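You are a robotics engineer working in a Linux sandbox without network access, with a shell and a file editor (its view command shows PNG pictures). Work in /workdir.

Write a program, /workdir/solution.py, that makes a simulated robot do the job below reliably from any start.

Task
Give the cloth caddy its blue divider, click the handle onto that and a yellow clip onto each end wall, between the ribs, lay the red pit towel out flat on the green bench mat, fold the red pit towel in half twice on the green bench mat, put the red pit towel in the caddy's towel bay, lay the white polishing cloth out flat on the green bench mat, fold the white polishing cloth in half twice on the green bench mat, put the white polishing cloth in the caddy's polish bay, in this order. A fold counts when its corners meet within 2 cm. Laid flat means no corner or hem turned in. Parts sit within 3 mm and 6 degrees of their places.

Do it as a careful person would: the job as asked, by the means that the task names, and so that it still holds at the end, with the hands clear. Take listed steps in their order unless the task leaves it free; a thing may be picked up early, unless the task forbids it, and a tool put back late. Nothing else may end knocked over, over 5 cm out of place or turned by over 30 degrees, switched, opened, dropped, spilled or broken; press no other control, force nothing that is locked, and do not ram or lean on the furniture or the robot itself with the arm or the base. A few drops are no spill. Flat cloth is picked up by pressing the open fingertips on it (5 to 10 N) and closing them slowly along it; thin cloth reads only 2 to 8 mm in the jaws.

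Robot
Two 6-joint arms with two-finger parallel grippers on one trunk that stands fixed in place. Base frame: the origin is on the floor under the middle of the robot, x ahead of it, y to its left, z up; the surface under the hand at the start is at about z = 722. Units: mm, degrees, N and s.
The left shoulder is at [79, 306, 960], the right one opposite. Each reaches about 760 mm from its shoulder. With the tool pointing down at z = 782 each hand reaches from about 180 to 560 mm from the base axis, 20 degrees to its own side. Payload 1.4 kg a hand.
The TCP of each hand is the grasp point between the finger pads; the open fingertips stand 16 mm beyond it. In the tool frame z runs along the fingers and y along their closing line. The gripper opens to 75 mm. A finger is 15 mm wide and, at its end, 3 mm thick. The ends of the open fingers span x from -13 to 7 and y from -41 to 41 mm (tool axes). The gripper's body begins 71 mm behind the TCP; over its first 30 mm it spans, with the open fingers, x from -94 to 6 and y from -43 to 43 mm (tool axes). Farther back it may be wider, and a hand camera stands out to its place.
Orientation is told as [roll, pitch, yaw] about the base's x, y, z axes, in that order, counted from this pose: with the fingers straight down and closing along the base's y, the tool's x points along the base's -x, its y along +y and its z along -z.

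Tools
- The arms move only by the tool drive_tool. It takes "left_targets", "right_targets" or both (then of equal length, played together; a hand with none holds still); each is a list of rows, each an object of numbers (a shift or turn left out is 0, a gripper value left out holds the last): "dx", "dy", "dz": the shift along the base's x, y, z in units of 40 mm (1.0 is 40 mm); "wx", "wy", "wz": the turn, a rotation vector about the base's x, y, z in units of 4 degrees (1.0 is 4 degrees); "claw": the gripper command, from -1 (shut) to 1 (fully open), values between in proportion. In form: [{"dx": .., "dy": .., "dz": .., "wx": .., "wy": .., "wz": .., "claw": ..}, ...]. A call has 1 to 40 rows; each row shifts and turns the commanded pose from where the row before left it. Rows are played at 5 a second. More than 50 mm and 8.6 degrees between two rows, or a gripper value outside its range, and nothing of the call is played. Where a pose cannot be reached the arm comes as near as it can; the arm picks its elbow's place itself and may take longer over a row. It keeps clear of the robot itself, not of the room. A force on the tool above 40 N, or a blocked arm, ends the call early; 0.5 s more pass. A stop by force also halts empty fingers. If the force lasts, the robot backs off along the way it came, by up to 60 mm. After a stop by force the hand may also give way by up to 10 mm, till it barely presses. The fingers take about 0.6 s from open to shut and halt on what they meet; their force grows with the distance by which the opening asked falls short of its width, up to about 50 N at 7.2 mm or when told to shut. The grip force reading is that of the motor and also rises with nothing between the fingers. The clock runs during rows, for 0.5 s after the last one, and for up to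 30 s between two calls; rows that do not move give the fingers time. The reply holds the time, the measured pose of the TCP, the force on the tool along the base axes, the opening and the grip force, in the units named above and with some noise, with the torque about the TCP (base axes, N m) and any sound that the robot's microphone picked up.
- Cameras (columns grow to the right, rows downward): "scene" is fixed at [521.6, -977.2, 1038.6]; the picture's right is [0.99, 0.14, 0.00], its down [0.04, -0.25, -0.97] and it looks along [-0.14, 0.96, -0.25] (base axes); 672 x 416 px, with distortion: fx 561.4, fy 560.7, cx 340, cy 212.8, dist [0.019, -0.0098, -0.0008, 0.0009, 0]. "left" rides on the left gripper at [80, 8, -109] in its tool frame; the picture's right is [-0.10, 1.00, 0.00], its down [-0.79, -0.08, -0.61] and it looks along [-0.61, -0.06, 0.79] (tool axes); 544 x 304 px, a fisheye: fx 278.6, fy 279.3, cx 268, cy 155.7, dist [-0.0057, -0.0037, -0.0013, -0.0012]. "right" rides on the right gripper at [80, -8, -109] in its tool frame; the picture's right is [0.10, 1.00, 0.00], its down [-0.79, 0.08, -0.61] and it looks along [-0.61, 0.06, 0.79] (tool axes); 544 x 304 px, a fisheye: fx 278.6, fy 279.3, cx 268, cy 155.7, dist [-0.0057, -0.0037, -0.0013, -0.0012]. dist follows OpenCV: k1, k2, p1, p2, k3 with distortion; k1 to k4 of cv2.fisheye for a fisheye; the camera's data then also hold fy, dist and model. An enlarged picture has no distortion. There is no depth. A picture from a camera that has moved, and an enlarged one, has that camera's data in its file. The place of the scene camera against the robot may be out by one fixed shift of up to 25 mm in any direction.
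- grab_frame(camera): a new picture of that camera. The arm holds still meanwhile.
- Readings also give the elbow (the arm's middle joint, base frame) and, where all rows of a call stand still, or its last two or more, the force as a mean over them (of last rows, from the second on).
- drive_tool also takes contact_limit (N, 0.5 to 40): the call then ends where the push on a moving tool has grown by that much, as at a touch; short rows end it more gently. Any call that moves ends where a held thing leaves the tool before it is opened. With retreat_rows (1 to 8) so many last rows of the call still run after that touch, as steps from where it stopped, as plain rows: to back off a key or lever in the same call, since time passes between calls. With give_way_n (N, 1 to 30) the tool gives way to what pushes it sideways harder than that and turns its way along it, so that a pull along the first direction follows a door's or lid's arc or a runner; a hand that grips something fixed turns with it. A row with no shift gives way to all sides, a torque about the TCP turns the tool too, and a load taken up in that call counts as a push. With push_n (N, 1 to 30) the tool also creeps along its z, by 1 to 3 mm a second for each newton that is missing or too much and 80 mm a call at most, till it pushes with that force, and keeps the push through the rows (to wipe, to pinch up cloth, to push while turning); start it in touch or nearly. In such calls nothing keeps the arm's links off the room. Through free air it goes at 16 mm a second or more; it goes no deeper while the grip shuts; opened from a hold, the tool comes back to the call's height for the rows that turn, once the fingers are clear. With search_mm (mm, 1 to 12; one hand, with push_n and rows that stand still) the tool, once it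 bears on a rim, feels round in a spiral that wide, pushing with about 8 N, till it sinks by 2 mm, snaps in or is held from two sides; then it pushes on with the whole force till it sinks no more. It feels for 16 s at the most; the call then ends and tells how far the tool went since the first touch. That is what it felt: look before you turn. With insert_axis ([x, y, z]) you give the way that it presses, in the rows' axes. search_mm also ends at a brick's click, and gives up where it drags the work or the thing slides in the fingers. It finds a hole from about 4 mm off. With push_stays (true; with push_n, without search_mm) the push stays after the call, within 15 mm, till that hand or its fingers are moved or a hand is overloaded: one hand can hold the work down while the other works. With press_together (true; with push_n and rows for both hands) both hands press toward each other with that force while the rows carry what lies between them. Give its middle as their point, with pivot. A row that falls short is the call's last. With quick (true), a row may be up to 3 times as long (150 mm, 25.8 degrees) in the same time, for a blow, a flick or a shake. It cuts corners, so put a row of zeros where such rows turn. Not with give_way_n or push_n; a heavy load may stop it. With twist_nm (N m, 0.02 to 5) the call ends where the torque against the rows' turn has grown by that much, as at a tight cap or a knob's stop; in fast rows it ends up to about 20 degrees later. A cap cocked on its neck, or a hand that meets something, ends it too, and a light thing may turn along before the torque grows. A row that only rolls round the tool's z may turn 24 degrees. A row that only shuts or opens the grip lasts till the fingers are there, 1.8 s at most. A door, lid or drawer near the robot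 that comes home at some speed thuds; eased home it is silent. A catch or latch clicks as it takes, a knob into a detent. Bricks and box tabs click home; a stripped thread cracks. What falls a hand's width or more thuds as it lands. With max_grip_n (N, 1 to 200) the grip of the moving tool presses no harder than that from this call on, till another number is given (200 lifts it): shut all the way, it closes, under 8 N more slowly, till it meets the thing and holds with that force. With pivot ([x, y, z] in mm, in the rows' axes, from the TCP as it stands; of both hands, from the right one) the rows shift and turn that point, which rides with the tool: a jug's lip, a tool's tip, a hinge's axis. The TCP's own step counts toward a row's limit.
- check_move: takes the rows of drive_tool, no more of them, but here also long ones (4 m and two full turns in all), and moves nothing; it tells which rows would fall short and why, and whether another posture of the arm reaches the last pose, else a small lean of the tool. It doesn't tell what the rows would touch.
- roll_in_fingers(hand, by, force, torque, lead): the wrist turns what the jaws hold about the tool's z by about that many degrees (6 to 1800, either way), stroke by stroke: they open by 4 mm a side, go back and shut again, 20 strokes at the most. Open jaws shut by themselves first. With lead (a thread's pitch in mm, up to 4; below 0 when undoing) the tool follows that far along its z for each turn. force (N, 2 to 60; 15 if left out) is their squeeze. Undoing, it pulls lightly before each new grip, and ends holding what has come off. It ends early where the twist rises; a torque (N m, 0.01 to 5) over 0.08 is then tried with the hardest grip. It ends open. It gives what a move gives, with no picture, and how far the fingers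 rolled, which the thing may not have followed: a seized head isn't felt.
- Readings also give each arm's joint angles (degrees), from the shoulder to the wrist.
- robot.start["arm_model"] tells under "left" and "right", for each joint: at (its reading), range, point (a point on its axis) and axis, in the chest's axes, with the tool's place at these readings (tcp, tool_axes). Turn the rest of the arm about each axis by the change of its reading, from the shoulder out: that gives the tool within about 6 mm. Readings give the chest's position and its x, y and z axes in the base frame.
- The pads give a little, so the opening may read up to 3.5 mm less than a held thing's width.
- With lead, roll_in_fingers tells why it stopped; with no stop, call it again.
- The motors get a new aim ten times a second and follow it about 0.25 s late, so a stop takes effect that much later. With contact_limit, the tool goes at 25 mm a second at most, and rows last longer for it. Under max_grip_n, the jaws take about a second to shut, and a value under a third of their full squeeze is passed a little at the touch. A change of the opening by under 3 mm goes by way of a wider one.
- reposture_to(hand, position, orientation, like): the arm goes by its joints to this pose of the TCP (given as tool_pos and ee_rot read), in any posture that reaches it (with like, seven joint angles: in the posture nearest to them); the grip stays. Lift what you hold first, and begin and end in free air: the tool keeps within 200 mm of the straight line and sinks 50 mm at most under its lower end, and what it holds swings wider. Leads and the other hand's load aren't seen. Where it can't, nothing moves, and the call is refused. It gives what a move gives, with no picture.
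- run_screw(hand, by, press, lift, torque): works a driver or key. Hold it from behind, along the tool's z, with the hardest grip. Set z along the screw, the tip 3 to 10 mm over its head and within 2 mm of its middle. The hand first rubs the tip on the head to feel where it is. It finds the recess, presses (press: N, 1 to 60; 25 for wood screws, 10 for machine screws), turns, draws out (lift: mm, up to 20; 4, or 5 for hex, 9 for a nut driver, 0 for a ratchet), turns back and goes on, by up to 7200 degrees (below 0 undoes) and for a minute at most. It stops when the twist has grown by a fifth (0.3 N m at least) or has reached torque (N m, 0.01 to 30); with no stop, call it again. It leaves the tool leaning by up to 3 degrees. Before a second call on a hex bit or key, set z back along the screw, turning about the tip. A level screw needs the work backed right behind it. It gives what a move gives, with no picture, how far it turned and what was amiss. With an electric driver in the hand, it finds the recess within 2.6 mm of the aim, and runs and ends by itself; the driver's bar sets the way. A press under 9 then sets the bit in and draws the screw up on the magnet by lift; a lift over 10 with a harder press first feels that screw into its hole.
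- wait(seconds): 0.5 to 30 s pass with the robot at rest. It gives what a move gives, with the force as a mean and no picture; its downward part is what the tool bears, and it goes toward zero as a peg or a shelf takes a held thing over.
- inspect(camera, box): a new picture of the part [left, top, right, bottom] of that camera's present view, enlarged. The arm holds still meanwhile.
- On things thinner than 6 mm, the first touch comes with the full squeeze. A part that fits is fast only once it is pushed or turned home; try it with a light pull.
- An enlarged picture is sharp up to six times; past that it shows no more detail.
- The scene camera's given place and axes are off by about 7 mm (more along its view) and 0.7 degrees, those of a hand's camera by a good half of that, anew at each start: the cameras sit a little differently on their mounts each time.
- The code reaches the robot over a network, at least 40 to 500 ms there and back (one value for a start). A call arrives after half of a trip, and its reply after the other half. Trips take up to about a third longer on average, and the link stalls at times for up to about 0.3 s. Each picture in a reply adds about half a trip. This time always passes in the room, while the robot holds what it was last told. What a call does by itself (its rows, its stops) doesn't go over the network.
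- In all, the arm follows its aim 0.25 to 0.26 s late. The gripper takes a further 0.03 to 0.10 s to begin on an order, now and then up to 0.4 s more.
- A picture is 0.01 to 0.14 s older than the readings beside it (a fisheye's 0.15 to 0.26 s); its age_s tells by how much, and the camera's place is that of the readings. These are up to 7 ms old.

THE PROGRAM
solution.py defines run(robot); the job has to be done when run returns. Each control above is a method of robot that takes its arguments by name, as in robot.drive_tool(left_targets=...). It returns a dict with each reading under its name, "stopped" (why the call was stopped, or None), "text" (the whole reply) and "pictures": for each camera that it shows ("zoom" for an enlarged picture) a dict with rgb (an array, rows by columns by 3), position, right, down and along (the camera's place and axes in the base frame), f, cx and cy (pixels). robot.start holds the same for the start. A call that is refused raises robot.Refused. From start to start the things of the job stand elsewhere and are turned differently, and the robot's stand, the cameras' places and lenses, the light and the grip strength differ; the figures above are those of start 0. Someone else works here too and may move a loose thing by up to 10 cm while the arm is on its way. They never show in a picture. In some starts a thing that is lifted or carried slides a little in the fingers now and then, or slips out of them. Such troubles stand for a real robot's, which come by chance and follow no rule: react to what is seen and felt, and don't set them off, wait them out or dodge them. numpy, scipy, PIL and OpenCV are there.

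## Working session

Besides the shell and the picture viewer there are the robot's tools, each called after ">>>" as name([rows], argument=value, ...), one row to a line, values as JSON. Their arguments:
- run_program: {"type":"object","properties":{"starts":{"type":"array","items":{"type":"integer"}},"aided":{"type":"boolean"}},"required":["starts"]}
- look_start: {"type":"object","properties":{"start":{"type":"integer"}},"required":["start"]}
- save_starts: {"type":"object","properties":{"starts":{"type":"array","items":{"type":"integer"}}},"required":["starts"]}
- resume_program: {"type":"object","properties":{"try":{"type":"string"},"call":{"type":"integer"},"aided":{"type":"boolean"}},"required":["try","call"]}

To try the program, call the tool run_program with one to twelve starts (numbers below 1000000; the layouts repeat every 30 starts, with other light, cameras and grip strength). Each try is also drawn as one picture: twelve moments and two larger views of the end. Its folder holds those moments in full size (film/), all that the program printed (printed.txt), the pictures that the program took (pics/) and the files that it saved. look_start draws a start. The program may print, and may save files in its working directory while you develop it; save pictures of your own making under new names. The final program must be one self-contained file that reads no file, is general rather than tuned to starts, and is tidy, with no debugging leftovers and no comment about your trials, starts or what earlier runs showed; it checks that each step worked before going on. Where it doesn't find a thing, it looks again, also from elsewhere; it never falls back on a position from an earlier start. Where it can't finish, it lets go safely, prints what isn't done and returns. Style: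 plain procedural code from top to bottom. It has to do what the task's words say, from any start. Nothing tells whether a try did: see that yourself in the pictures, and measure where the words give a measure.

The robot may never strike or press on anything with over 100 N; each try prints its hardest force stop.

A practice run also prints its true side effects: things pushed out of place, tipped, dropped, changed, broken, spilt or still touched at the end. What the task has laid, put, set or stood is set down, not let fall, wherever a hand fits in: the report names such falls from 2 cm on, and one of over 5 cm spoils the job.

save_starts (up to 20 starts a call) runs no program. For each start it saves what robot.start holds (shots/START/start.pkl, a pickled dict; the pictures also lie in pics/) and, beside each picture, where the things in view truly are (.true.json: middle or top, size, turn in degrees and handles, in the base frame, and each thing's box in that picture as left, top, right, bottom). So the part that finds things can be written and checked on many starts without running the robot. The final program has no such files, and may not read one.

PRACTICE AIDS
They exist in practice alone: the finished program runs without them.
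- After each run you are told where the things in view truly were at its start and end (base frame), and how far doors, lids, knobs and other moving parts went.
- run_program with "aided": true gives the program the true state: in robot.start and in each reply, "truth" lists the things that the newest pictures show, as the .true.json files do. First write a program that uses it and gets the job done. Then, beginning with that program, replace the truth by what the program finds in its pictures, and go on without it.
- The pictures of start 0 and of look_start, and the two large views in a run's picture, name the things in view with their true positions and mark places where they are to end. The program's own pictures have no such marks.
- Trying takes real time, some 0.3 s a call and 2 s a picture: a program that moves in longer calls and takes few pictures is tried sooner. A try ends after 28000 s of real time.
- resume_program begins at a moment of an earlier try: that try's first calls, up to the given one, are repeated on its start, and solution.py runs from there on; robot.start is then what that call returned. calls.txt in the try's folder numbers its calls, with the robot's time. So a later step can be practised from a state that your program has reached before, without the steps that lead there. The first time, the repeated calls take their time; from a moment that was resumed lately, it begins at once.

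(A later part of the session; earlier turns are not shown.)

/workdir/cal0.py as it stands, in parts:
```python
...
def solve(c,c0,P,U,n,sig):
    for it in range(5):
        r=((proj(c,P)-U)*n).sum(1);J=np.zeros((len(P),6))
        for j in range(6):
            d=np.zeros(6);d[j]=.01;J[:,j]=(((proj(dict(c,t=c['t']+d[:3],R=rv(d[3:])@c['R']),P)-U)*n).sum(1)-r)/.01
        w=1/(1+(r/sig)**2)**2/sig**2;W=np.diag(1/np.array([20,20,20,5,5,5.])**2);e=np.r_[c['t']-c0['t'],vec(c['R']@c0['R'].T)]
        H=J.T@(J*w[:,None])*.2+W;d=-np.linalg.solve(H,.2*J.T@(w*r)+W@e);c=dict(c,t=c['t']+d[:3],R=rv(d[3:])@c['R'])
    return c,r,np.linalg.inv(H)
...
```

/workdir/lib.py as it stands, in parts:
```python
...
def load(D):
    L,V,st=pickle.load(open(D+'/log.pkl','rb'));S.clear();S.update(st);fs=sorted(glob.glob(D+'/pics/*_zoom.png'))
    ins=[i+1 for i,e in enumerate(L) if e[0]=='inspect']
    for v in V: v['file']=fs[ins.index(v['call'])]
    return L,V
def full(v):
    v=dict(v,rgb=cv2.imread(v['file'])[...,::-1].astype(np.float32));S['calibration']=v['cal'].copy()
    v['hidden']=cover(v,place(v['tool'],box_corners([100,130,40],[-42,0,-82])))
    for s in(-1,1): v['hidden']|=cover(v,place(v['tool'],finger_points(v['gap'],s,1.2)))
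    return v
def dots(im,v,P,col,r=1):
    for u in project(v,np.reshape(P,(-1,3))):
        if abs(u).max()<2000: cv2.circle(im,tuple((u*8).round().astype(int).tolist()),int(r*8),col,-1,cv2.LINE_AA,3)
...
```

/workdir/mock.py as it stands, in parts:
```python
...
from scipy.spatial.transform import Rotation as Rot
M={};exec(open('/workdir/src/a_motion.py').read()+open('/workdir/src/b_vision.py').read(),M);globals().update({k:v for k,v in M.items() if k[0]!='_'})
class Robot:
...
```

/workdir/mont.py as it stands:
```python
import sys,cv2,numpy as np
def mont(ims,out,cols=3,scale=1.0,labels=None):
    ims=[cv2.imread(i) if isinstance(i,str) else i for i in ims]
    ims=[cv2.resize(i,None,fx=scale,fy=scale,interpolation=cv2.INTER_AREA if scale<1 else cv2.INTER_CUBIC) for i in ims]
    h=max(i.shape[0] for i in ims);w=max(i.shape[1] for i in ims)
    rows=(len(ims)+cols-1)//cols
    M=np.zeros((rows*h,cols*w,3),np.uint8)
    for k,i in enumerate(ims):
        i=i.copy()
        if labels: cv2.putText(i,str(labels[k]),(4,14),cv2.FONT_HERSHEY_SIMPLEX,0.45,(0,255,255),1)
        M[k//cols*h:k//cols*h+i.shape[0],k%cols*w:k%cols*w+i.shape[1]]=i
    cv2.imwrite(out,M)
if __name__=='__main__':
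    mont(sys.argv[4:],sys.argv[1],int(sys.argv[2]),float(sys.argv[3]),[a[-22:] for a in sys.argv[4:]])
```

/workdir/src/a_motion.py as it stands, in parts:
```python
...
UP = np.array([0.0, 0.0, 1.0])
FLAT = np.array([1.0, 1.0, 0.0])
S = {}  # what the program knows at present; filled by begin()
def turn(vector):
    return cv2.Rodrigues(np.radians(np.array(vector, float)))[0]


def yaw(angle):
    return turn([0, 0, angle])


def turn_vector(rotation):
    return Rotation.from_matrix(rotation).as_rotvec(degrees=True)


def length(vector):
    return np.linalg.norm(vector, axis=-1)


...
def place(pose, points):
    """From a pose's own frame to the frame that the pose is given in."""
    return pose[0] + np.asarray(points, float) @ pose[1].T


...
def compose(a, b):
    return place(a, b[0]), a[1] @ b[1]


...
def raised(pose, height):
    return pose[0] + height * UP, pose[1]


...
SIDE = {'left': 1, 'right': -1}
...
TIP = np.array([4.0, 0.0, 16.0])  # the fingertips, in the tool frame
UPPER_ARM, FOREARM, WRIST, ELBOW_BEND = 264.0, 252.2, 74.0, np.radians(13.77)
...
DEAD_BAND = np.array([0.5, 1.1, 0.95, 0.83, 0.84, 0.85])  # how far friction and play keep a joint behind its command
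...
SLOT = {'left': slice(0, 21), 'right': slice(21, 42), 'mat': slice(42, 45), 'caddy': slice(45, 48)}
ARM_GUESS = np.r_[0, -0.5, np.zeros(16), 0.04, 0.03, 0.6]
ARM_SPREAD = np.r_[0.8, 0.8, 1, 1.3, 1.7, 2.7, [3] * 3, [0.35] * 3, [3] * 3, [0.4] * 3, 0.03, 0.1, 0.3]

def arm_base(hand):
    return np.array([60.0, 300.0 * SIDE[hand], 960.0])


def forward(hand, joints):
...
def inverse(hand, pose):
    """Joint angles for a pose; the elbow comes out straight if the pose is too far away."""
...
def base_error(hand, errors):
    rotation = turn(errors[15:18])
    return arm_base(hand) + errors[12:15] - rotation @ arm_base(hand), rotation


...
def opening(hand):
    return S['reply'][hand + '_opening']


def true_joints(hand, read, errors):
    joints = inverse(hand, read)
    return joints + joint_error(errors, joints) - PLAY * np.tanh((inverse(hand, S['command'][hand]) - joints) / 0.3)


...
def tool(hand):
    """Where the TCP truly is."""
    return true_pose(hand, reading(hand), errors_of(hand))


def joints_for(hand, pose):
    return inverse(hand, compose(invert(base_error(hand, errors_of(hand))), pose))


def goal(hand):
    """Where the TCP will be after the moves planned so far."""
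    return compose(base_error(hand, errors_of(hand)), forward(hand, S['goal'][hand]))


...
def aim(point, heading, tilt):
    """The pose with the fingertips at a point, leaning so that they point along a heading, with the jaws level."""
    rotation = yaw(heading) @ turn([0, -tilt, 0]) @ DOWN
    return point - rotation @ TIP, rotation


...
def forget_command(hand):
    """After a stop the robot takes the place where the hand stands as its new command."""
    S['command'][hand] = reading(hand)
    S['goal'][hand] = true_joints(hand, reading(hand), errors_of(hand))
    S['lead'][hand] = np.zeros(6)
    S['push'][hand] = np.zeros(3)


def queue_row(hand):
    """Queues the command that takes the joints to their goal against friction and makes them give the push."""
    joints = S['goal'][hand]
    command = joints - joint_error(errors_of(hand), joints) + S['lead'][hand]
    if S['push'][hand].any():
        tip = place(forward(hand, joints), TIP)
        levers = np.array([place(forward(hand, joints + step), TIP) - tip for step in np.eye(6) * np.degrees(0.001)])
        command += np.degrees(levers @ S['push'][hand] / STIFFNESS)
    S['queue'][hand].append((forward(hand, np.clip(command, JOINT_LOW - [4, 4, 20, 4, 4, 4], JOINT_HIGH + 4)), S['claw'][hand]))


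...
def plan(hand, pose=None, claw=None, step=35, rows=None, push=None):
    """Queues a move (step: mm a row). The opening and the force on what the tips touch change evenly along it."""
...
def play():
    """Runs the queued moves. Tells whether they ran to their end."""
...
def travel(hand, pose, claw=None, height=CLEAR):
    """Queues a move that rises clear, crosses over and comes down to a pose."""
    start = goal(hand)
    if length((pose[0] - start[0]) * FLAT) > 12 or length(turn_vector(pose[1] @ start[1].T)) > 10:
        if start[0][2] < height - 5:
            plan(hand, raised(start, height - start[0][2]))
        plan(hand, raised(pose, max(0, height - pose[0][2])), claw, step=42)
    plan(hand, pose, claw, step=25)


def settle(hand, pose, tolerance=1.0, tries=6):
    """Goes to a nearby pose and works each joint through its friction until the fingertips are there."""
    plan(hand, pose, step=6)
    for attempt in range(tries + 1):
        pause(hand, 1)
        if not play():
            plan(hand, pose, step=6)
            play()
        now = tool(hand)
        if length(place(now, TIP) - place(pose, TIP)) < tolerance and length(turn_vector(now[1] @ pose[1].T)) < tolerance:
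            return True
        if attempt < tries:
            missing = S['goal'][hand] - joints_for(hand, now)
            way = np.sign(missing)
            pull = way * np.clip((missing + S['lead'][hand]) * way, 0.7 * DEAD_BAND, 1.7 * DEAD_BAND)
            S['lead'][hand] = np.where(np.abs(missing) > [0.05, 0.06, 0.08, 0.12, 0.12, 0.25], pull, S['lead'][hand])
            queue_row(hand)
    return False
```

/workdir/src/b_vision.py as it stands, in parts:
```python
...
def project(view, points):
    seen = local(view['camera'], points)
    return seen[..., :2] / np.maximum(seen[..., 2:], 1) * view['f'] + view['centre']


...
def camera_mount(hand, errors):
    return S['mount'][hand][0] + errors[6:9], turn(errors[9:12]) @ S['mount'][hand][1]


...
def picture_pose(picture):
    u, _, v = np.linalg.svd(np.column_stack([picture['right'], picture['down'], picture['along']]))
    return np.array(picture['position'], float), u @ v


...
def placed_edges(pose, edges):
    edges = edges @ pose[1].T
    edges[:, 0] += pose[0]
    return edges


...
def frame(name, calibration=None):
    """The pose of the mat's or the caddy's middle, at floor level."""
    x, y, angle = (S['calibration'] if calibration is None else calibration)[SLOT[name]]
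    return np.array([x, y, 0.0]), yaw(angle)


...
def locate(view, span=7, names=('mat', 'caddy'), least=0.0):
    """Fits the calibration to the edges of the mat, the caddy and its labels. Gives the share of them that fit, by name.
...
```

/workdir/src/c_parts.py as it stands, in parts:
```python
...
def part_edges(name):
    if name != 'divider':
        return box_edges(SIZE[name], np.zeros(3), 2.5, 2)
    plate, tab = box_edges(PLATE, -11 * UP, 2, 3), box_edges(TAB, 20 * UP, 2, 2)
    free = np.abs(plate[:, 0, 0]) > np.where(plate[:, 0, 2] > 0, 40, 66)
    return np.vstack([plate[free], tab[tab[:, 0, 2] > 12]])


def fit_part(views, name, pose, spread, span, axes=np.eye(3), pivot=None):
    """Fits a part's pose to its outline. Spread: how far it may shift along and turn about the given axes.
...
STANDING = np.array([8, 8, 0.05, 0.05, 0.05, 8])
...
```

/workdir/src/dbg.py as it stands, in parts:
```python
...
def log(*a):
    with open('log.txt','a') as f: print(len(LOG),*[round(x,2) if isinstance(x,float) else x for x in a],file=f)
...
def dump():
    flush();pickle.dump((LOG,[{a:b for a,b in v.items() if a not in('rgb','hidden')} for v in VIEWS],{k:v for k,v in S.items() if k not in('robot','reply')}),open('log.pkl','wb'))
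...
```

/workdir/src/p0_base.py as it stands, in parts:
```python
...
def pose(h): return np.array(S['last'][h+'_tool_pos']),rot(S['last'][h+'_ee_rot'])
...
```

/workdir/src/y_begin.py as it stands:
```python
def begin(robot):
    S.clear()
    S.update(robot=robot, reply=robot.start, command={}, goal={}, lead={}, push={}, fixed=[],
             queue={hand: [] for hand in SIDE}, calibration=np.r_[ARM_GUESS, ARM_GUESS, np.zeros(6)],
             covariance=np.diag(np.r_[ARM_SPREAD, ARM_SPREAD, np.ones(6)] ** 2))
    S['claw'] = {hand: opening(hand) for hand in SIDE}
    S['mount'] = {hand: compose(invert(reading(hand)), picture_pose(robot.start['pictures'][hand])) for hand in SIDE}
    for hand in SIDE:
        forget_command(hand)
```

```bash
cd /workdir; cat > t20.py <<'E'
exec(open('/workdir/lib.py').read())
np.set_printoptions(precision=2)
OBS=pickle.load(open('obs3.pkl','rb'))
# per arm: 21 + f scale + cx,cy ; global geometry: mat sx,sy, caddy sx,sy,rim z, label x1,x2,sx,sy,z
GN=['matx','maty','cadx','cady','rim','lx1','lx2','lsx','lsy','lz','UA','FA','WR']
USEF=float(sys.argv[1]);LOOSE=float(sys.argv[2])
def res(o,mount,tr,e,g):
    global UPPER_ARM,FOREARM,WRIST
    S['mount']=mount;S['command']=o['cmd'];h=o['hand']
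    q=true_joints(h,o['read'],e)
    UPPER_ARM+=g[10];FOREARM+=g[11];WRIST+=g[12]
    cam=compose(compose(base_error(h,e),forward(h,q)),camera_mount(h,e))
    UPPER_ARM-=g[10];FOREARM-=g[11];WRIST-=g[12]
    v=dict(camera=cam,f=o['f']*(1+e[21]/100),centre=o['centre']);r=[]
    for name,col,E,px,n in o['M']:
        P=E[:,0].copy()
        if col=='green': P+=E[:,1]*[g[0],g[1],0]/2
        if col=='grey': P+=E[:,1]*[g[2],g[3],0]/2+g[4]*UP
        if col=='dark': P+=E[:,1]*[g[7],g[8],0]/2+g[9]*UP;P[:,0]+=np.where(P[:,0]<0,g[5],g[6])
        r.append(((project(v,P+tr[name])-px)*n).sum(1))
    return np.concatenate(r)
sp=np.r_[ARM_SPREAD*LOOSE,USEF];g=np.zeros(13);gs=np.r_[[2]*10,[float(sys.argv[3])]*3]
arms=[(D,h) for D in OBS for h in SIDE];E={a:np.r_[ARM_GUESS,0] for a in arms};e0=np.r_[ARM_GUESS,0]
for it,sc in enumerate([100,10,2,1,.7,.7]):
    H=np.diag(gs**-2.);b=g/gs**2;keep={};cost=0;allr=[]
    for a in arms:
        d=OBS[a[0]];tr={'mat':np.array(d['mat']['top'])*FLAT,'caddy':np.array(d['caddy']['centre'])*FLAT}
        O=[o for o in d['obs'] if o['hand']==a[1]]
        F=lambda x:np.concatenate([res(o,d['mount'],tr,x[:22],x[22:]) for o in O])
        x=np.r_[E[a],g];r=F(x);J=np.array([(F(x+s)-r)/1e-3 for s in np.eye(35)*1e-3]).T
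        w=.2/(1+(r/sc)**2);N=J.T*w@J;p=J.T*w@r;N[:22,:22]+=np.diag(sp**-2.);p[:22]+=(E[a]-e0)/sp**2
        A=np.linalg.inv(N[:22,:22]);H+=N[22:,22:]-N[22:,:22]@A@N[:22,22:];b+=p[22:]-N[22:,:22]@A@p[:22];keep[a]=A,N[:22,22:],p[:22];allr.append(np.median(abs(r)))
    dg=-np.linalg.solve(H,b);g+=dg
    for a in arms: A,B,p=keep[a];E[a]=E[a]-A@(p+B@dg)
print('med',np.array(allr),np.mean(allr));print(dict(zip(GN,g.round(2).tolist())))
X=np.array([E[a] for a in arms]);print('mean',X.mean(0));print('std',X.std(0));print('post',np.mean([np.sqrt(np.diag(keep[a][0])) for a in arms],0))
print('meanL',X[::2].mean(0));print('meanR',X[1::2].mean(0))
pickle.dump(E,open('E.pkl','wb'))
E
python3 t20.py 0.001 1.5 0.001; python3 t20.py 1 1.5 3
```

```text
med [0.18 0.22 0.31 0.28 0.21 0.72 0.26 0.34 0.31 0.35 0.18 0.32 0.29 0.47 0.18 0.23 0.25 0.55 0.27 0.33 0.30 0.32 0.31 0.30] 0.3115552134825759
{'matx': -0.06, 'maty': 0.08, 'cadx': 0.28, 'cady': -0.06, 'rim': 0.47, 'lx1': -0.19, 'lx2': 0.29, 'lsx': -0.4, 'lsy': -0.26, 'lz': -0.27, 'UA': 0.0, 'FA': 0.0, 'WR': 0.0}
mean [-0.05 -0.33 -0.01  0.63 -0.44  0.44 -0.18  0.37  1.42 -0.09 -0.14 -0.00  3.89 -0.88 -0.50 -0.20 -0.60 -0.01  0.05  0.07  0.39 -0.00]
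std [ 0.30  0.69  0.88  2.31  1.07  2.30  2.91  2.82  3.52  0.28  0.24  0.09 10.33  2.87  2.84  0.22  0.51  0.08  0.03  0.07  0.34  0.00]
post [0.55 0.62 0.52 0.25 0.14 0.52 0.59 1.32 1.70 0.13 0.09 0.51 1.12 1.10 2.47 0.15 0.18 0.54 0.03 0.09 0.20 0.00]
meanL [-0.12  0.07 -0.19  0.91 -0.69  0.52  0.51  1.45  1.12 -0.04 -0.13 -0.03  3.33 -2.00 -1.33 -0.05 -0.91 -0.03  0.05  0.08  0.35 -0.00]
meanR [ 0.03 -0.73  0.16  0.35 -0.20  0.35 -0.88 -0.71  1.73 -0.14 -0.16  0.03  4.46  0.24  0.34 -0.34 -0.29  0.01  0.04  0.06  0.44 -0.00]
med [0.18 0.23 0.30 0.28 0.19 0.66 0.27 0.31 0.29 0.31 0.19 0.29 0.28 0.42 0.15 0.22 0.25 0.47 0.24 0.34 0.30 0.29 0.31 0.26] 0.29371860858160154
{'matx': 0.1, 'maty': -0.02, 'cadx': 0.52, 'cady': 0.12, 'rim': 0.42, 'lx1': -0.2, 'lx2': 0.41, 'lsx': -0.36, 'lsy': -0.15, 'lz': -0.34, 'UA': 1.75, 'FA': -0.14, 'WR': 1.75}
mean [-0.04 -0.29  0.32  0.28 -0.43  0.43 -0.72  0.39  0.52 -0.09 -0.10 -0.00  2.90 -0.68 -0.38 -0.19 -0.71 -0.01  0.04  0.08  0.42 -0.25]
std [ 0.29  0.66  0.85  2.32  1.08  2.30  3.48  2.89  3.60  0.28  0.25  0.09 10.31  2.87  2.88  0.21  0.45  0.07  0.03  0.08  0.29  0.57]
post [0.55 0.63 0.52 0.27 0.14 0.52 0.73 1.31 1.70 0.13 0.09 0.51 1.14 1.12 2.47 0.16 0.19 0.54 0.03 0.09 0.21 0.24]
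meanL [-0.07  0.14 -0.09  0.79 -0.66  0.57  0.58  1.50 -0.04 -0.04 -0.11 -0.03  2.27 -1.77 -1.52 -0.06 -0.96 -0.02  0.05  0.08  0.42 -0.00]
meanR [-0.01 -0.72  0.73 -0.24 -0.19  0.29 -2.02 -0.72  1.08 -0.15 -0.09  0.03  3.54  0.42  0.77 -0.32 -0.45 -0.00  0.04  0.08  0.42 -0.50]
```

```bash
cd /workdir; cat > t21.py <<'E'
exec(open('/workdir/lib.py').read())
np.set_printoptions(precision=2)
OBS=pickle.load(open('obs3.pkl','rb'))
N1=22+6+2+6
def res(o,mount,tr,e):
    S['mount']=mount;S['command']=o['cmd'];h=o['hand']
    q=true_joints(h,o['read'],e);r=np.radians(q);q0=inverse(h,o['read'])
    q=q+e[22:28]*(r-np.radians([-30*SIDE[h],25,100,30,90,0]))
    q[4]+=e[28]*np.cos(r[4])*np.cos(r[1:4].sum());q[5]+=e[29]*o['read'][1][2,1]
    q-=e[30:36]*np.tanh((inverse(h,o['cmd'][h])-q0)/.3)
    cam=compose(compose(base_error(h,e),forward(h,q)),camera_mount(h,e))
    v=dict(camera=cam,f=o['f']*(1+e[21]/100),centre=o['centre']);r=[]
    for name,col,E,px,n in o['M']:
        P=E[:,0].copy()
        if col=='grey': P+=.4*UP
        if col=='dark': P+=E[:,1]*[-.4,-.2,0]/2-.3*UP
        r.append(((project(v,P+tr[name])-px)*n).sum(1))
    return np.concatenate(r)
arms=[(D,h) for D in OBS for h in SIDE];E0=pickle.load(open('E.pkl','rb'));e0=np.r_[ARM_GUESS,np.zeros(15)]
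base=ARM_SPREAD*1.3;base[12]=15
def go(name,extra,show=False):
    sp=np.r_[base,np.maximum(extra,1e-4)];X=[];C=[];R=[]
    for a in arms:
        d=OBS[a[0]];tr={'mat':np.array(d['mat']['top'])*FLAT,'caddy':np.array(d['caddy']['centre'])*FLAT}
        O=[o for o in d['obs'] if o['hand']==a[1]];x=np.r_[E0[a][:21],np.zeros(15)]
        F=lambda x:np.concatenate([res(o,d['mount'],tr,x) for o in O])
        if a not in JJ: r=F(x);JJ[a]=np.array([(F(x+s)-r)/1e-3 for s in np.eye(N1)*1e-3]).T
        J=JJ[a]
        for sc in(3,1,.7,.7,.7):
            r=F(x);w=.2/(1+(r/sc)**2);x=x-np.linalg.solve(J.T*w@J+np.diag(sp**-2.),J.T*w@r+(x-e0)/sp**2)
        r=F(x);X.append(x);R.append(np.median(abs(r)));C.append(.2*.49*np.log1p((r/.7)**2).sum()+(((x-e0)/sp)**2).sum())
    X=np.array(X);print(name,'cost %.1f med %.3f max %.2f'%(np.mean(C),np.mean(R),max(R)));k=np.nonzero(np.array(extra)>0)[0]+21
    print('  ',X.mean(0)[k],X.std(0)[k])
    if show: print(X.mean(0)[:21]);print(X.std(0)[:21]);print((X[::2]-X[1::2]).std(0)[:21]/1.41)
JJ={}
z=lambda n:[0]*n
go('none',z(15),1);go('f',[1]+z(14));go('gain',[0]+[1]*6+z(8),1);go('sag56',z(7)+[1,1]+z(6));go('play',z(9)+[.15]*6);go('all',[.3]+[1]*8+[.15]*6,1)
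E
python3 t21.py
```

```text
none cost 96.3 med 0.302 max 0.52
   [] []
[-0.04 -0.47  0.14  0.58 -0.45  0.44 -0.27  0.46  0.76 -0.07 -0.14 -0.01  4.58 -0.83 -0.96 -0.19 -0.49 -0.01  0.04  0.07  0.37]
[ 0.31  0.57  0.81  2.34  1.05  2.28  2.84  2.86  3.34  0.29  0.24  0.09 11.38  2.84  2.14  0.25  0.50  0.08  0.02  0.07  0.29]
[ 0.32  0.44  0.64  2.02  1.07  1.85  3.33  3.11  2.36  0.31  0.24  0.10 10.26  1.85  1.72  0.14  0.47  0.08  0.02  0.05  0.21]
f cost 94.4 med 0.291 max 0.51
   [-0.23] [0.56]
gain cost 84.2 med 0.240 max 0.36
   [ 0.03  0.08  0.36  0.13 -0.37  0.01] [0.22 0.39 0.83 0.23 0.56 0.08]
[-0.04 -0.43  0.38  0.34 -0.31  0.41 -0.50  0.45  1.17 -0.07 -0.09 -0.00  3.54 -0.92 -0.68 -0.09 -0.63 -0.01  0.04  0.07  0.44]
[ 0.29  0.34  0.81  2.12  1.09  2.35  3.00  2.68  3.53  0.28  0.27  0.09 10.80  3.44  1.89  0.24  0.33  0.07  0.01  0.06  0.23]
[ 0.32  0.29  0.61  1.92  1.14  1.80  3.40  2.97  3.05  0.31  0.30  0.09 10.64  2.12  1.48  0.19  0.31  0.08  0.01  0.06  0.19]
sag56 cost 94.1 med 0.289 max 0.58
   [-0.57  0.15] [0.68 0.48]
play cost 69.3 med 0.223 max 0.32
   [ 0.02  0.02 -0.01  0.02 -0.02 -0.07] [0.06 0.03 0.05 0.07 0.07 0.07]
all cost 61.1 med 0.189 max 0.27
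   [-0.07 -0.01  0.22  0.07  0.09 -0.29 -0.04 -0.19  0.06  0.02  0.02 -0.02  0.02 -0.02 -0.09] [0.17 0.23 0.37 0.62 0.20 0.32 0.08 0.28 0.15 0.07 0.05 0.05 0.07 0.07 0.05]
[-0.08 -0.47  0.31  0.33 -0.29  0.37 -0.71  0.34  1.25 -0.13 -0.10 -0.00  3.42 -0.52 -0.62 -0.06 -0.59 -0.02  0.04  0.06  0.52]
[ 0.26  0.29  0.72  2.24  1.06  2.31  2.83  2.55  3.40  0.28  0.26  0.08 10.50  3.41  1.63  0.19  0.28  0.06  0.01  0.06  0.22]
[ 0.28  0.28  0.43  2.11  1.10  1.75  3.12  2.80  2.84  0.34  0.27  0.09 10.27  1.92  0.86  0.19  0.32  0.07  0.01  0.06  0.21]
```

```bash
cd /workdir; python3 t20.py 0.001 3 0.001 >/dev/null; python3 - <<'E'
import pickle,numpy as np
np.set_printoptions(suppress=True,linewidth=200,precision=2)
E=pickle.load(open('E.pkl','rb'));X=np.array(list(E.values()))
for h in(0,1):
  Y=X[h::2]
  for k in(12,13,14):
    A=np.c_[Y[:,[3,4,5]],np.ones(12)];c,*_=np.linalg.lstsq(A,Y[:,k],rcond=None);print(h,k,c,Y[:,k].std().round(2),(Y[:,k]-A@c).std().round(2))
print(X[:,[1,2,3,4,5,12,13,14,16]][:12])
c=X[:,6:9];print(np.linalg.eigh(np.cov(c.T)))
E
```

```text
0 12 [ 3.87 -0.6  -0.41 -0.58] 11.02 2.73
0 13 [ 0.44  2.83 -0.42  0.09] 3.38 1.24
0 14 [-0.45 -0.59 -0.15 -1.4 ] 2.68 2.44
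1 12 [ 5.18  1.75 -0.25  4.66] 11.04 4.7
1 13 [ 0.54  1.28 -0.61  0.61] 2.47 1.53
1 14 [-0.28 -0.19  0.09 -0.08] 5.34 5.3
[[  0.3   -0.54  -1.18   0.56   5.15  -7.59  -1.62  -1.29  -1.02]
 [  0.16  -0.53  -0.23  -2.77  -0.05  -6.35  -2.49  -4.71  -0.84]
 [  0.68   0.15  -1.41  -0.37   1.98  -5.75  -3.69  -0.52  -1.35]
 [  0.05   0.28   1.59  -1.11   1.83  10.96  -2.38  -2.69  -0.57]
 [ -0.37  -0.23  -4.04  -0.74  -0.07 -16.37  -2.62   0.68  -1.24]
 [ -0.36   1.9   -1.28   0.22   0.04   9.37   3.35   6.56   0.27]
 [  0.12   0.04   3.99  -0.37  -2.19  17.52  -1.28  -4.53  -1.08]
 [ -2.95  -1.02   0.05   1.21   1.92   5.41   2.53  -5.83   0.05]
 [  0.83  -0.35   2.14  -1.51  -0.31   9.25  -2.47   3.88  -0.71]
 [ -2.08  -0.18  -2.24   1.08  -0.23  -8.16  -1.15  -1.19   0.06]
 [  0.14  -1.34   3.36   0.35  -2.57  11.84   4.83  -3.38  -0.58]
 [ -0.4    0.99   0.71   0.7    0.68  11.25   1.76  10.13  -0.96]]
EighResult(eigenvalues=array([ 6.21, 10.41, 20.2 ]), eigenvectors=array([[ 0.64, -0.69, -0.32],
       [ 0.76,  0.63,  0.16],
       [ 0.09, -0.34,  0.93]]))
```

```bash
cd /workdir; cat > t22.py <<'E'
exec(open('/workdir/lib.py').read())
L,V=load('runs/007_start0');S['calibration'][:42]=0
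for c in((410,93),(410,43),(460,93),(460,43),(460,-7),(510,93),(510,43)):
    print(c,[(t,round(joints_for('left',aim(np.array([c[0]+177.5,c[1],764.]),0,t))[2])) for t in range(20,58,5)])
for c in((460,43),(460,-7),(510,93),(510,43)):
    for h,hd in(('left',-90),('right',90)): print(c,h,[(t,round(joints_for(h,aim(np.array([c[0],c[1],785.]),hd,t))[2])) for t in range(0,50,10)])
print(os.listdir('runs/007_start0/film'))
ims=[]
for D,i in(('0',10),('24',11),('13',12),('10',16)):
    L,V=load('runs/007_start'+D);v=full(V[i]);S['command']=L[v['call']-1][3];locate(v,20);im=cv2.imread(v['file'])
    for P in([[-178,0,760],[0,86,760]] if D!='10' else [[-60,-5,735],[0,86,760]]):
        u=project(v,place(frame('caddy'),P));ims.append(cv2.resize(cv2.getRectSubPix(im,(150,150),tuple(u.tolist())),None,fx=3,fy=3,interpolation=cv2.INTER_CUBIC))
mont(ims,'v/a.png',4,1,['']*8)
E
python3 t22.py
```

```text
(410, 93) [(20, 30), (25, 51), (30, 63), (35, 73), (40, 81), (45, 88), (50, 95), (55, 100)]
(410, 43) [(20, 14), (25, 29), (30, 49), (35, 61), (40, 71), (45, 79), (50, 85), (55, 91)]
(460, 93) [(20, 14), (25, 14), (30, 23), (35, 47), (40, 60), (45, 70), (50, 78), (55, 84)]
(460, 43) [(20, 14), (25, 14), (30, 14), (35, 19), (40, 45), (45, 58), (50, 67), (55, 74)]
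(460, -7) [(20, 14), (25, 14), (30, 14), (35, 14), (40, 14), (45, 38), (50, 52), (55, 61)]
(510, 93) [(20, 14), (25, 14), (30, 14), (35, 14), (40, 14), (45, 41), (50, 55), (55, 64)]
(510, 43) [(20, 14), (25, 14), (30, 14), (35, 14), (40, 14), (45, 14), (50, 38), (55, 51)]
(460, 43) left [(0, 51), (10, 65), (20, 76), (30, 85), (40, 93)]
(460, 43) right [(0, 14), (10, 18), (20, 53), (30, 68), (40, 80)]
(460, -7) left [(0, 14), (10, 48), (20, 65), (30, 77), (40, 86)]
(460, -7) right [(0, 28), (10, 54), (20, 68), (30, 79), (40, 88)]
(510, 93) left [(0, 39), (10, 54), (20, 65), (30, 72), (40, 78)]
(510, 93) right [(0, 14), (10, 14), (20, 14), (30, 14), (40, 43)]
(510, 43) left [(0, 14), (10, 36), (20, 54), (30, 65), (40, 74)]
(510, 43) right [(0, 14), (10, 14), (20, 14), (30, 42), (40, 59)]
['01_14s.png', '05_71s.png', '10_127s.png', '04_58s.png', '00_0s.png', '09_111s.png', '07_88s.png', '06_76s.png', '11_138s.png', '08_100s.png', '03_45s.png', '02_28s.png']
```

View /workdir/v/a.png

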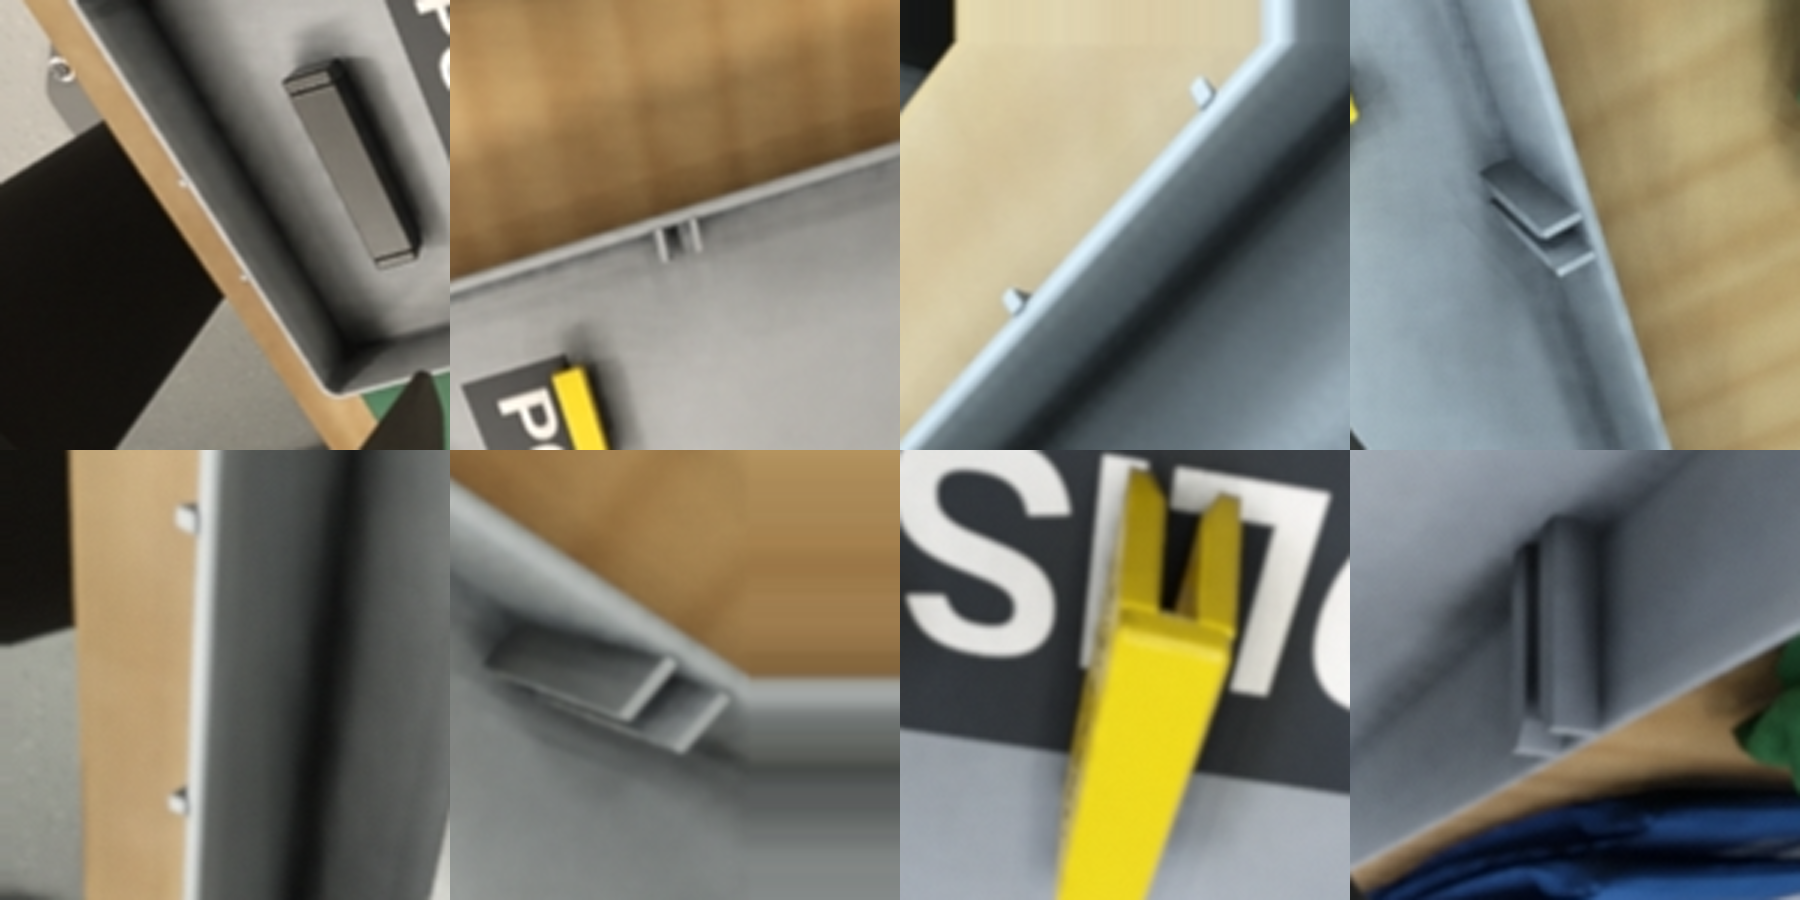

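View /workdir/runs/007_start0/film.png

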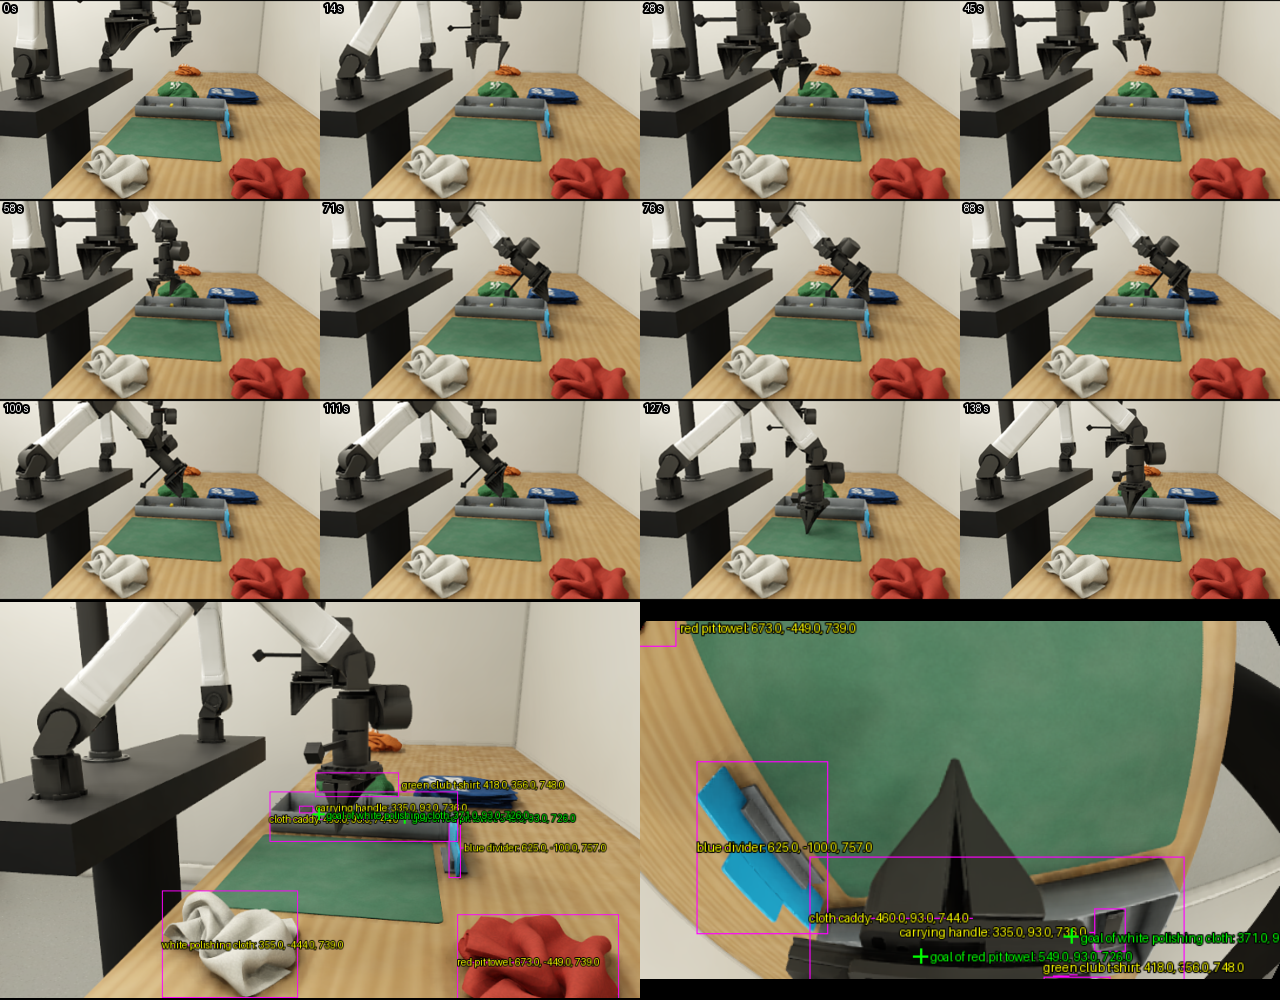

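```bash
cd /workdir; cat > t23.py <<'E'
exec(open('/workdir/lib.py').read())
D='runs/007_start0';L,V=load(D);j=json.load(open(D+'/pics/000_scene.json'))
ims=[]
for f,t,h in(('06_76s',76,'left'),('09_111s',111,'right'),('06_76s',76,'right'),('11_138s',138,'right')):
    im=cv2.imread(D+'/film/%s.png'%f);k=im.shape[1]/672
    e=min((e for e in L if 'time_s' in e[2] and e[0]=='drive_tool'),key=lambda e:abs(e[2]['time_s']-t));S['reply']=e[2];S['command']=e[3];T=tool(h)
    v=dict(camera=picture_pose(j),f=j['f']*k,centre=np.array([j['cx'],j['cy']])*k)
    c=project(v,place(T,[20,0,-60]));n=int(150*k);Z=450/n
    cr=cv2.resize(cv2.getRectSubPix(im,(n,n),tuple(c.tolist())),(450,450),interpolation=cv2.INTER_CUBIC)
    v2=dict(v,f=v['f']*Z,centre=(v['centre']-c)*Z+224.5)
    dots(cr,v2,place(T,[[80,8*SIDE[h],-109],[7,opening(h)/2,16],[7,-opening(h)/2,16],[6,43,-71],[6,-43,-71]]),(0,0,255),2.5)
    dots(cr,v2,place(T,[[80+16*np.cos(a),8*SIDE[h],-109+16*np.sin(a)] for a in np.arange(0,6.28,.4)]),(0,255,0),1);ims.append(cr)
mont(ims,'v/a.png',4,1,['']*4)
E
python3 t23.py
```

```text
(no output)
```

View /workdir/v/a.png

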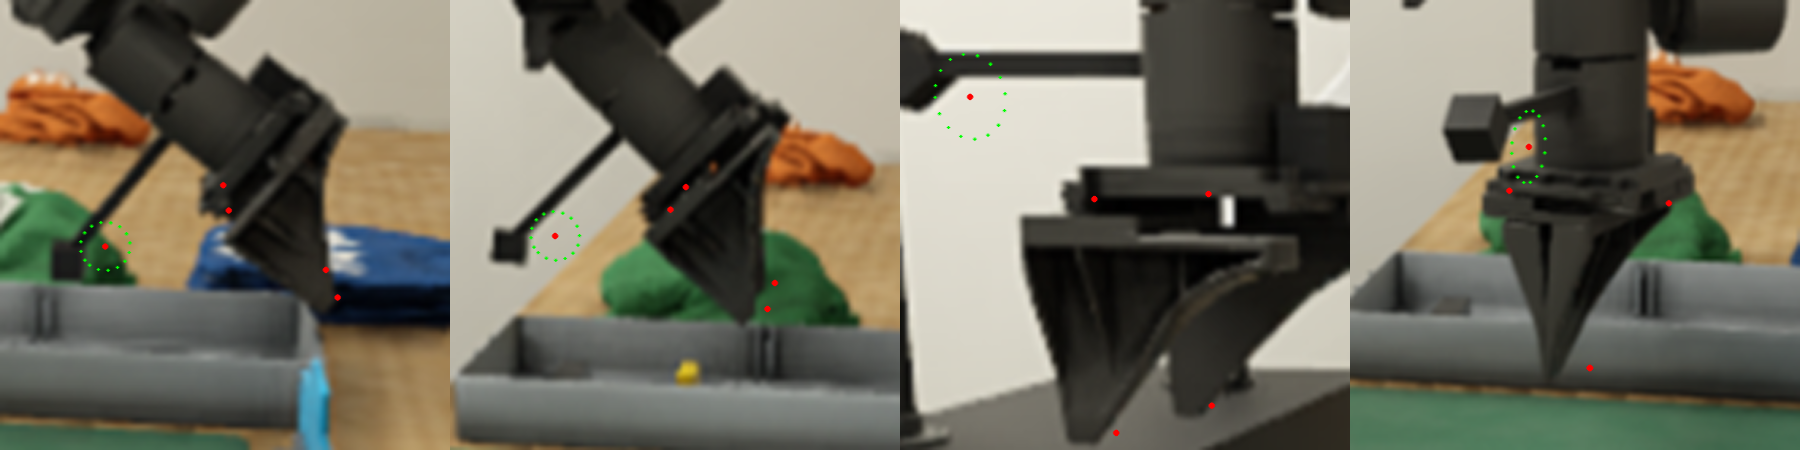

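```bash
cd /workdir; python3 - <<'E'
s=open('src/a_motion.py').read()
a=s.index('ARM_GUESS =');b=s.index('def arm_base')
s=s[:a]+'''ARM_GUESS = np.r_[0, -0.5, 0.2, np.zeros(13), -0.55, 0, 0.04, 0.07, 0.42]
ARM_SPREAD = np.r_[0.6, 0.8, 1, 2.4, 1.4, 2.7, 3, 3, 3.7, [0.35] * 3, 5, 3, 3, 0.3, 0.5, 0.4, 0.03, 0.1, 0.3]


'''+s[b:]
s=s.replace("""    rotation = turn(errors[15:18])
    return arm_base(hand) + errors[12:15] - rotation @ arm_base(hand), rotation""","""    rotation = turn(errors[15:18])
    shift = errors[12:15] + [4.4 * errors[3], 2.2 * errors[4], 0]  # wrist offsets turn the hand more than they move its tips
    return arm_base(hand) + shift - rotation @ arm_base(hand), rotation""")
s=s.replace("""    S['lead'][hand] = np.zeros(6)
    S['push']""","""    S['lead'][hand], S['trim'][hand] = np.zeros(6), np.zeros(6)
    S['push']""").replace("+ S['lead'][hand]\n    if S['push']","+ S['lead'][hand] + S['trim'][hand]\n    if S['push']")
s=s.replace("""        if start[0][2] < height - 5:
            plan(hand, raised(start, height - start[0][2]))
""","""        if start[0][2] < height - 5:
            plan(hand, raised(start, height - start[0][2]))
        S['trim'][hand] = np.zeros(6)
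""")
a=s.index('def settle')
s=s[:a]+'''def tips(hand):
    return place(tool(hand), TIP)


def relax(hand):
    """Queues a row that takes all force off the hand where it stands."""
    S['goal'][hand] = joints_for(hand, tool(hand))
    S['lead'][hand], S['trim'][hand], S['push'][hand] = np.zeros(6), np.zeros(6), np.zeros(3)
    queue_row(hand)


def settle(hand, pose, tolerance=1.0, tries=5):
    """Comes down to a nearby pose with the same run-up of all joints each time, and trims out what friction leaves."""
    target = joints_for(hand, pose)
    descent = target - joints_for(hand, raised(pose, 9))
    way = np.where(descent < 0, -1, 1)
    for _ in range(tries):
        if length(goal(hand)[0] - pose[0]) > 14:
            plan(hand, raised(pose, 9), step=12)
        for share, lead in ((1, -1), (1, -1), (0.6, 1), (0.25, 1), (0, 1), (0, 1)):
            S['goal'][hand] = target - share * way * np.clip(np.abs(descent), 0.7, 2.5)
            S['lead'][hand] = lead * way * DEAD_BAND
            queue_row(hand)
        if not play():
            continue
        miss = place(pose, TIP) - tips(hand)
        if length(miss * [1, 1, 0.5]) < tolerance and length(turn_vector(tool(hand)[1] @ pose[1].T)) < tolerance:
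            return True
        S['trim'][hand] = np.clip(S['trim'][hand] + 0.85 * (target - joints_for(hand, tool(hand))), -1.5, 1.5)
    return False


'''
open('src/a_motion.py','w').write(s)
s=open('src/y_begin.py').read().replace("lead={}, push={}","lead={}, trim={}, push={}")
open('src/y_begin.py','w').write(s)
E
cat > t24.py <<'E'
exec(open('/workdir/lib.py').read())
np.set_printoptions(precision=2)
def base_error(hand, errors):
    rotation = turn(errors[15:18])
    return arm_base(hand) + errors[12:15] - rotation @ arm_base(hand), rotation
data=[]
for D in sorted(glob.glob('runs/007_*')):
    L,V=load(D);cal=S['calibration'].copy();cov=S['covariance'].copy();o=len(V)-19
    tr={}
    for e in L:
        for t in e[2].get('truth',[]):
            if 'centre' in t: tr[(t['name'],tuple(np.round(np.array(t['centre'])/10)))]=t
    cad=[t for t in tr.values() if t['name']=='cloth caddy'][0]['centre']*FLAT
    for i in(11,12,16):
        v=full(V[i+o]);S['calibration']=cal.copy();S['command']=L[v['call']-1][3];c=cov.copy();s=SLOT[v['hand']].start
        c[s+6:s+12,s+6:s+12]+=np.diag([25,25,25,.3,.3,.3]);S['covariance']=c;locate(v,45)
        for t in tr.values():
            n={'yellow label clip':'clip','carrying handle':'handle'}.get(t['name'])
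            if n:
                P=compose(frame('caddy'),(t['centre']-cad,yaw(t['yaw'])));u=project(v,P[0])
                if 40<u.min() and u.max()<500 and not v['hidden'][int(u[1]),int(u[0])]: data.append((i,n,v,P))
_t=tint
def variant(k):
    def t(view,name):
        x=_t(view,name)
        if k==0: return x
        if k in(1,2): return np.clip(x,-1,[0,.3,.15][k])
        r,g,b=view['rgb'].transpose(2,0,1);light=(r+g+b)/3+10
        if name=='dark': return x*0-np.log(light)*[.5,1][k-3]
        y=x*cv2.blur(light,(61,61))/light
        return y if k==3 else np.clip(y,-1,.2)
    return t
for k in range(5):
    tint=variant(k)
    for n in('clip','handle'):
        for i in(11,12,16):
            R=[]
            for j,m,v,P in data:
                if(j,m)==(i,n):
                    p,sh=fit_part([v],n,(P[0]+[1.5,-1.5,0],P[1]@yaw(3)),STANDING,12);R.append(np.r_[(p[0]-P[0])[:2],turn_vector(p[1]@P[1].T)[2],sh])
            if R: print(k,n,i,len(R),np.mean(R,0),np.std(R,0))
E
python3 t24.py
```

```text
0 clip 11 24 [-0.79  0.49  1.02  0.58] [0.56 0.43 2.18 0.14]
0 clip 12 24 [-0.79  0.44  0.32  0.58] [0.32 0.81 1.28 0.13]
0 clip 16 23 [1.78 0.05 2.82 0.53] [2.11 0.66 4.56 0.19]
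0 handle 11 12 [ 0.52 -0.88  0.04  0.59] [0.57 1.82 1.53 0.16]
0 handle 12 12 [ 0.51 -2.63  0.26  0.55] [1.36 1.24 0.81 0.15]
1 clip 11 24 [-0.56  0.26  1.13  0.58] [0.66 0.46 2.15 0.15]
1 clip 12 24 [-0.60  0.19  0.42  0.58] [0.34 0.69 1.21 0.14]
1 clip 16 23 [1.83 0.01 2.81 0.55] [2.14 0.60 4.62 0.20]
1 handle 11 12 [ 0.76 -0.93  0.04  0.57] [1.07 1.86 1.53 0.14]
1 handle 12 12 [ 0.51 -2.62  0.29  0.54] [1.36 1.27 0.83 0.15]
2 clip 11 24 [-0.50 -0.22  0.66  0.51] [1.96 0.56 1.75 0.18]
2 clip 12 24 [-1.37 -0.41  0.50  0.48] [2.51 0.46 2.52 0.16]
2 clip 16 23 [ 1.42 -0.15  2.66  0.56] [1.89 0.59 4.63 0.24]
2 handle 11 12 [ 0.75 -0.42  0.09  0.58] [1.11 0.62 1.49 0.12]
2 handle 12 12 [ 0.52 -2.55  0.23  0.51] [1.35 1.27 0.85 0.14]
3 clip 11 24 [-0.10  0.02  0.33  0.90] [0.68 0.45 0.87 0.09]
3 clip 12 24 [-0.07 -0.41 -0.23  0.91] [0.47 0.48 1.36 0.09]
3 clip 16 23 [2.77 0.09 0.02 0.78] [2.57 0.24 0.93 0.13]
3 handle 11 12 [ 1.15 -1.00 -0.59  0.63] [1.32 1.89 1.53 0.22]
3 handle 12 12 [ 0.21 -2.59  0.22  0.51] [0.82 1.33 0.62 0.14]
4 clip 11 24 [-0.13 -0.03  0.40  0.91] [0.66 0.41 0.94 0.09]
4 clip 12 24 [-0.06 -0.44 -0.21  0.93] [0.44 0.40 1.25 0.07]
4 clip 16 23 [2.78 0.05 0.03 0.84] [2.54 0.23 0.91 0.12]
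4 handle 11 12 [ 1.61 -0.95 -0.41  0.76] [1.75 1.81 1.57 0.18]
4 handle 12 12 [ 0.23 -2.57  0.18  0.62] [0.85 1.38 0.55 0.11]
```

```bash
cd /workdir; sed -n '1,/^_t=tint/p' t24.py > t25.py; cat >> t25.py <<'E'
ims=[]
for j,m,v,P in [d for d in data if d[1]=='handle' and d[0]==12][5:12:2]+[d for d in data if d[1]=='clip' and d[0]==16][0:12:3]:
    im=cv2.imread(v['file']);c=project(v,P[0]);n=200;Z=450/n
    cr=cv2.resize(cv2.getRectSubPix(im,(n,n),tuple(c.tolist())),(450,450),interpolation=cv2.INTER_CUBIC)
    if m=='handle': cr=np.uint8(255*(cr/255.)**.6)
    dots(cr,dict(v,f=v['f']*Z,centre=(v['centre']-c)*Z+224.5),placed_edges(P,part_edges(m))[:,0],(0,0,255),1);ims.append(cr)
mont(ims,'v/a.png',4,1,['']*8)
E
python3 t25.py
```

```text
(no output)
```

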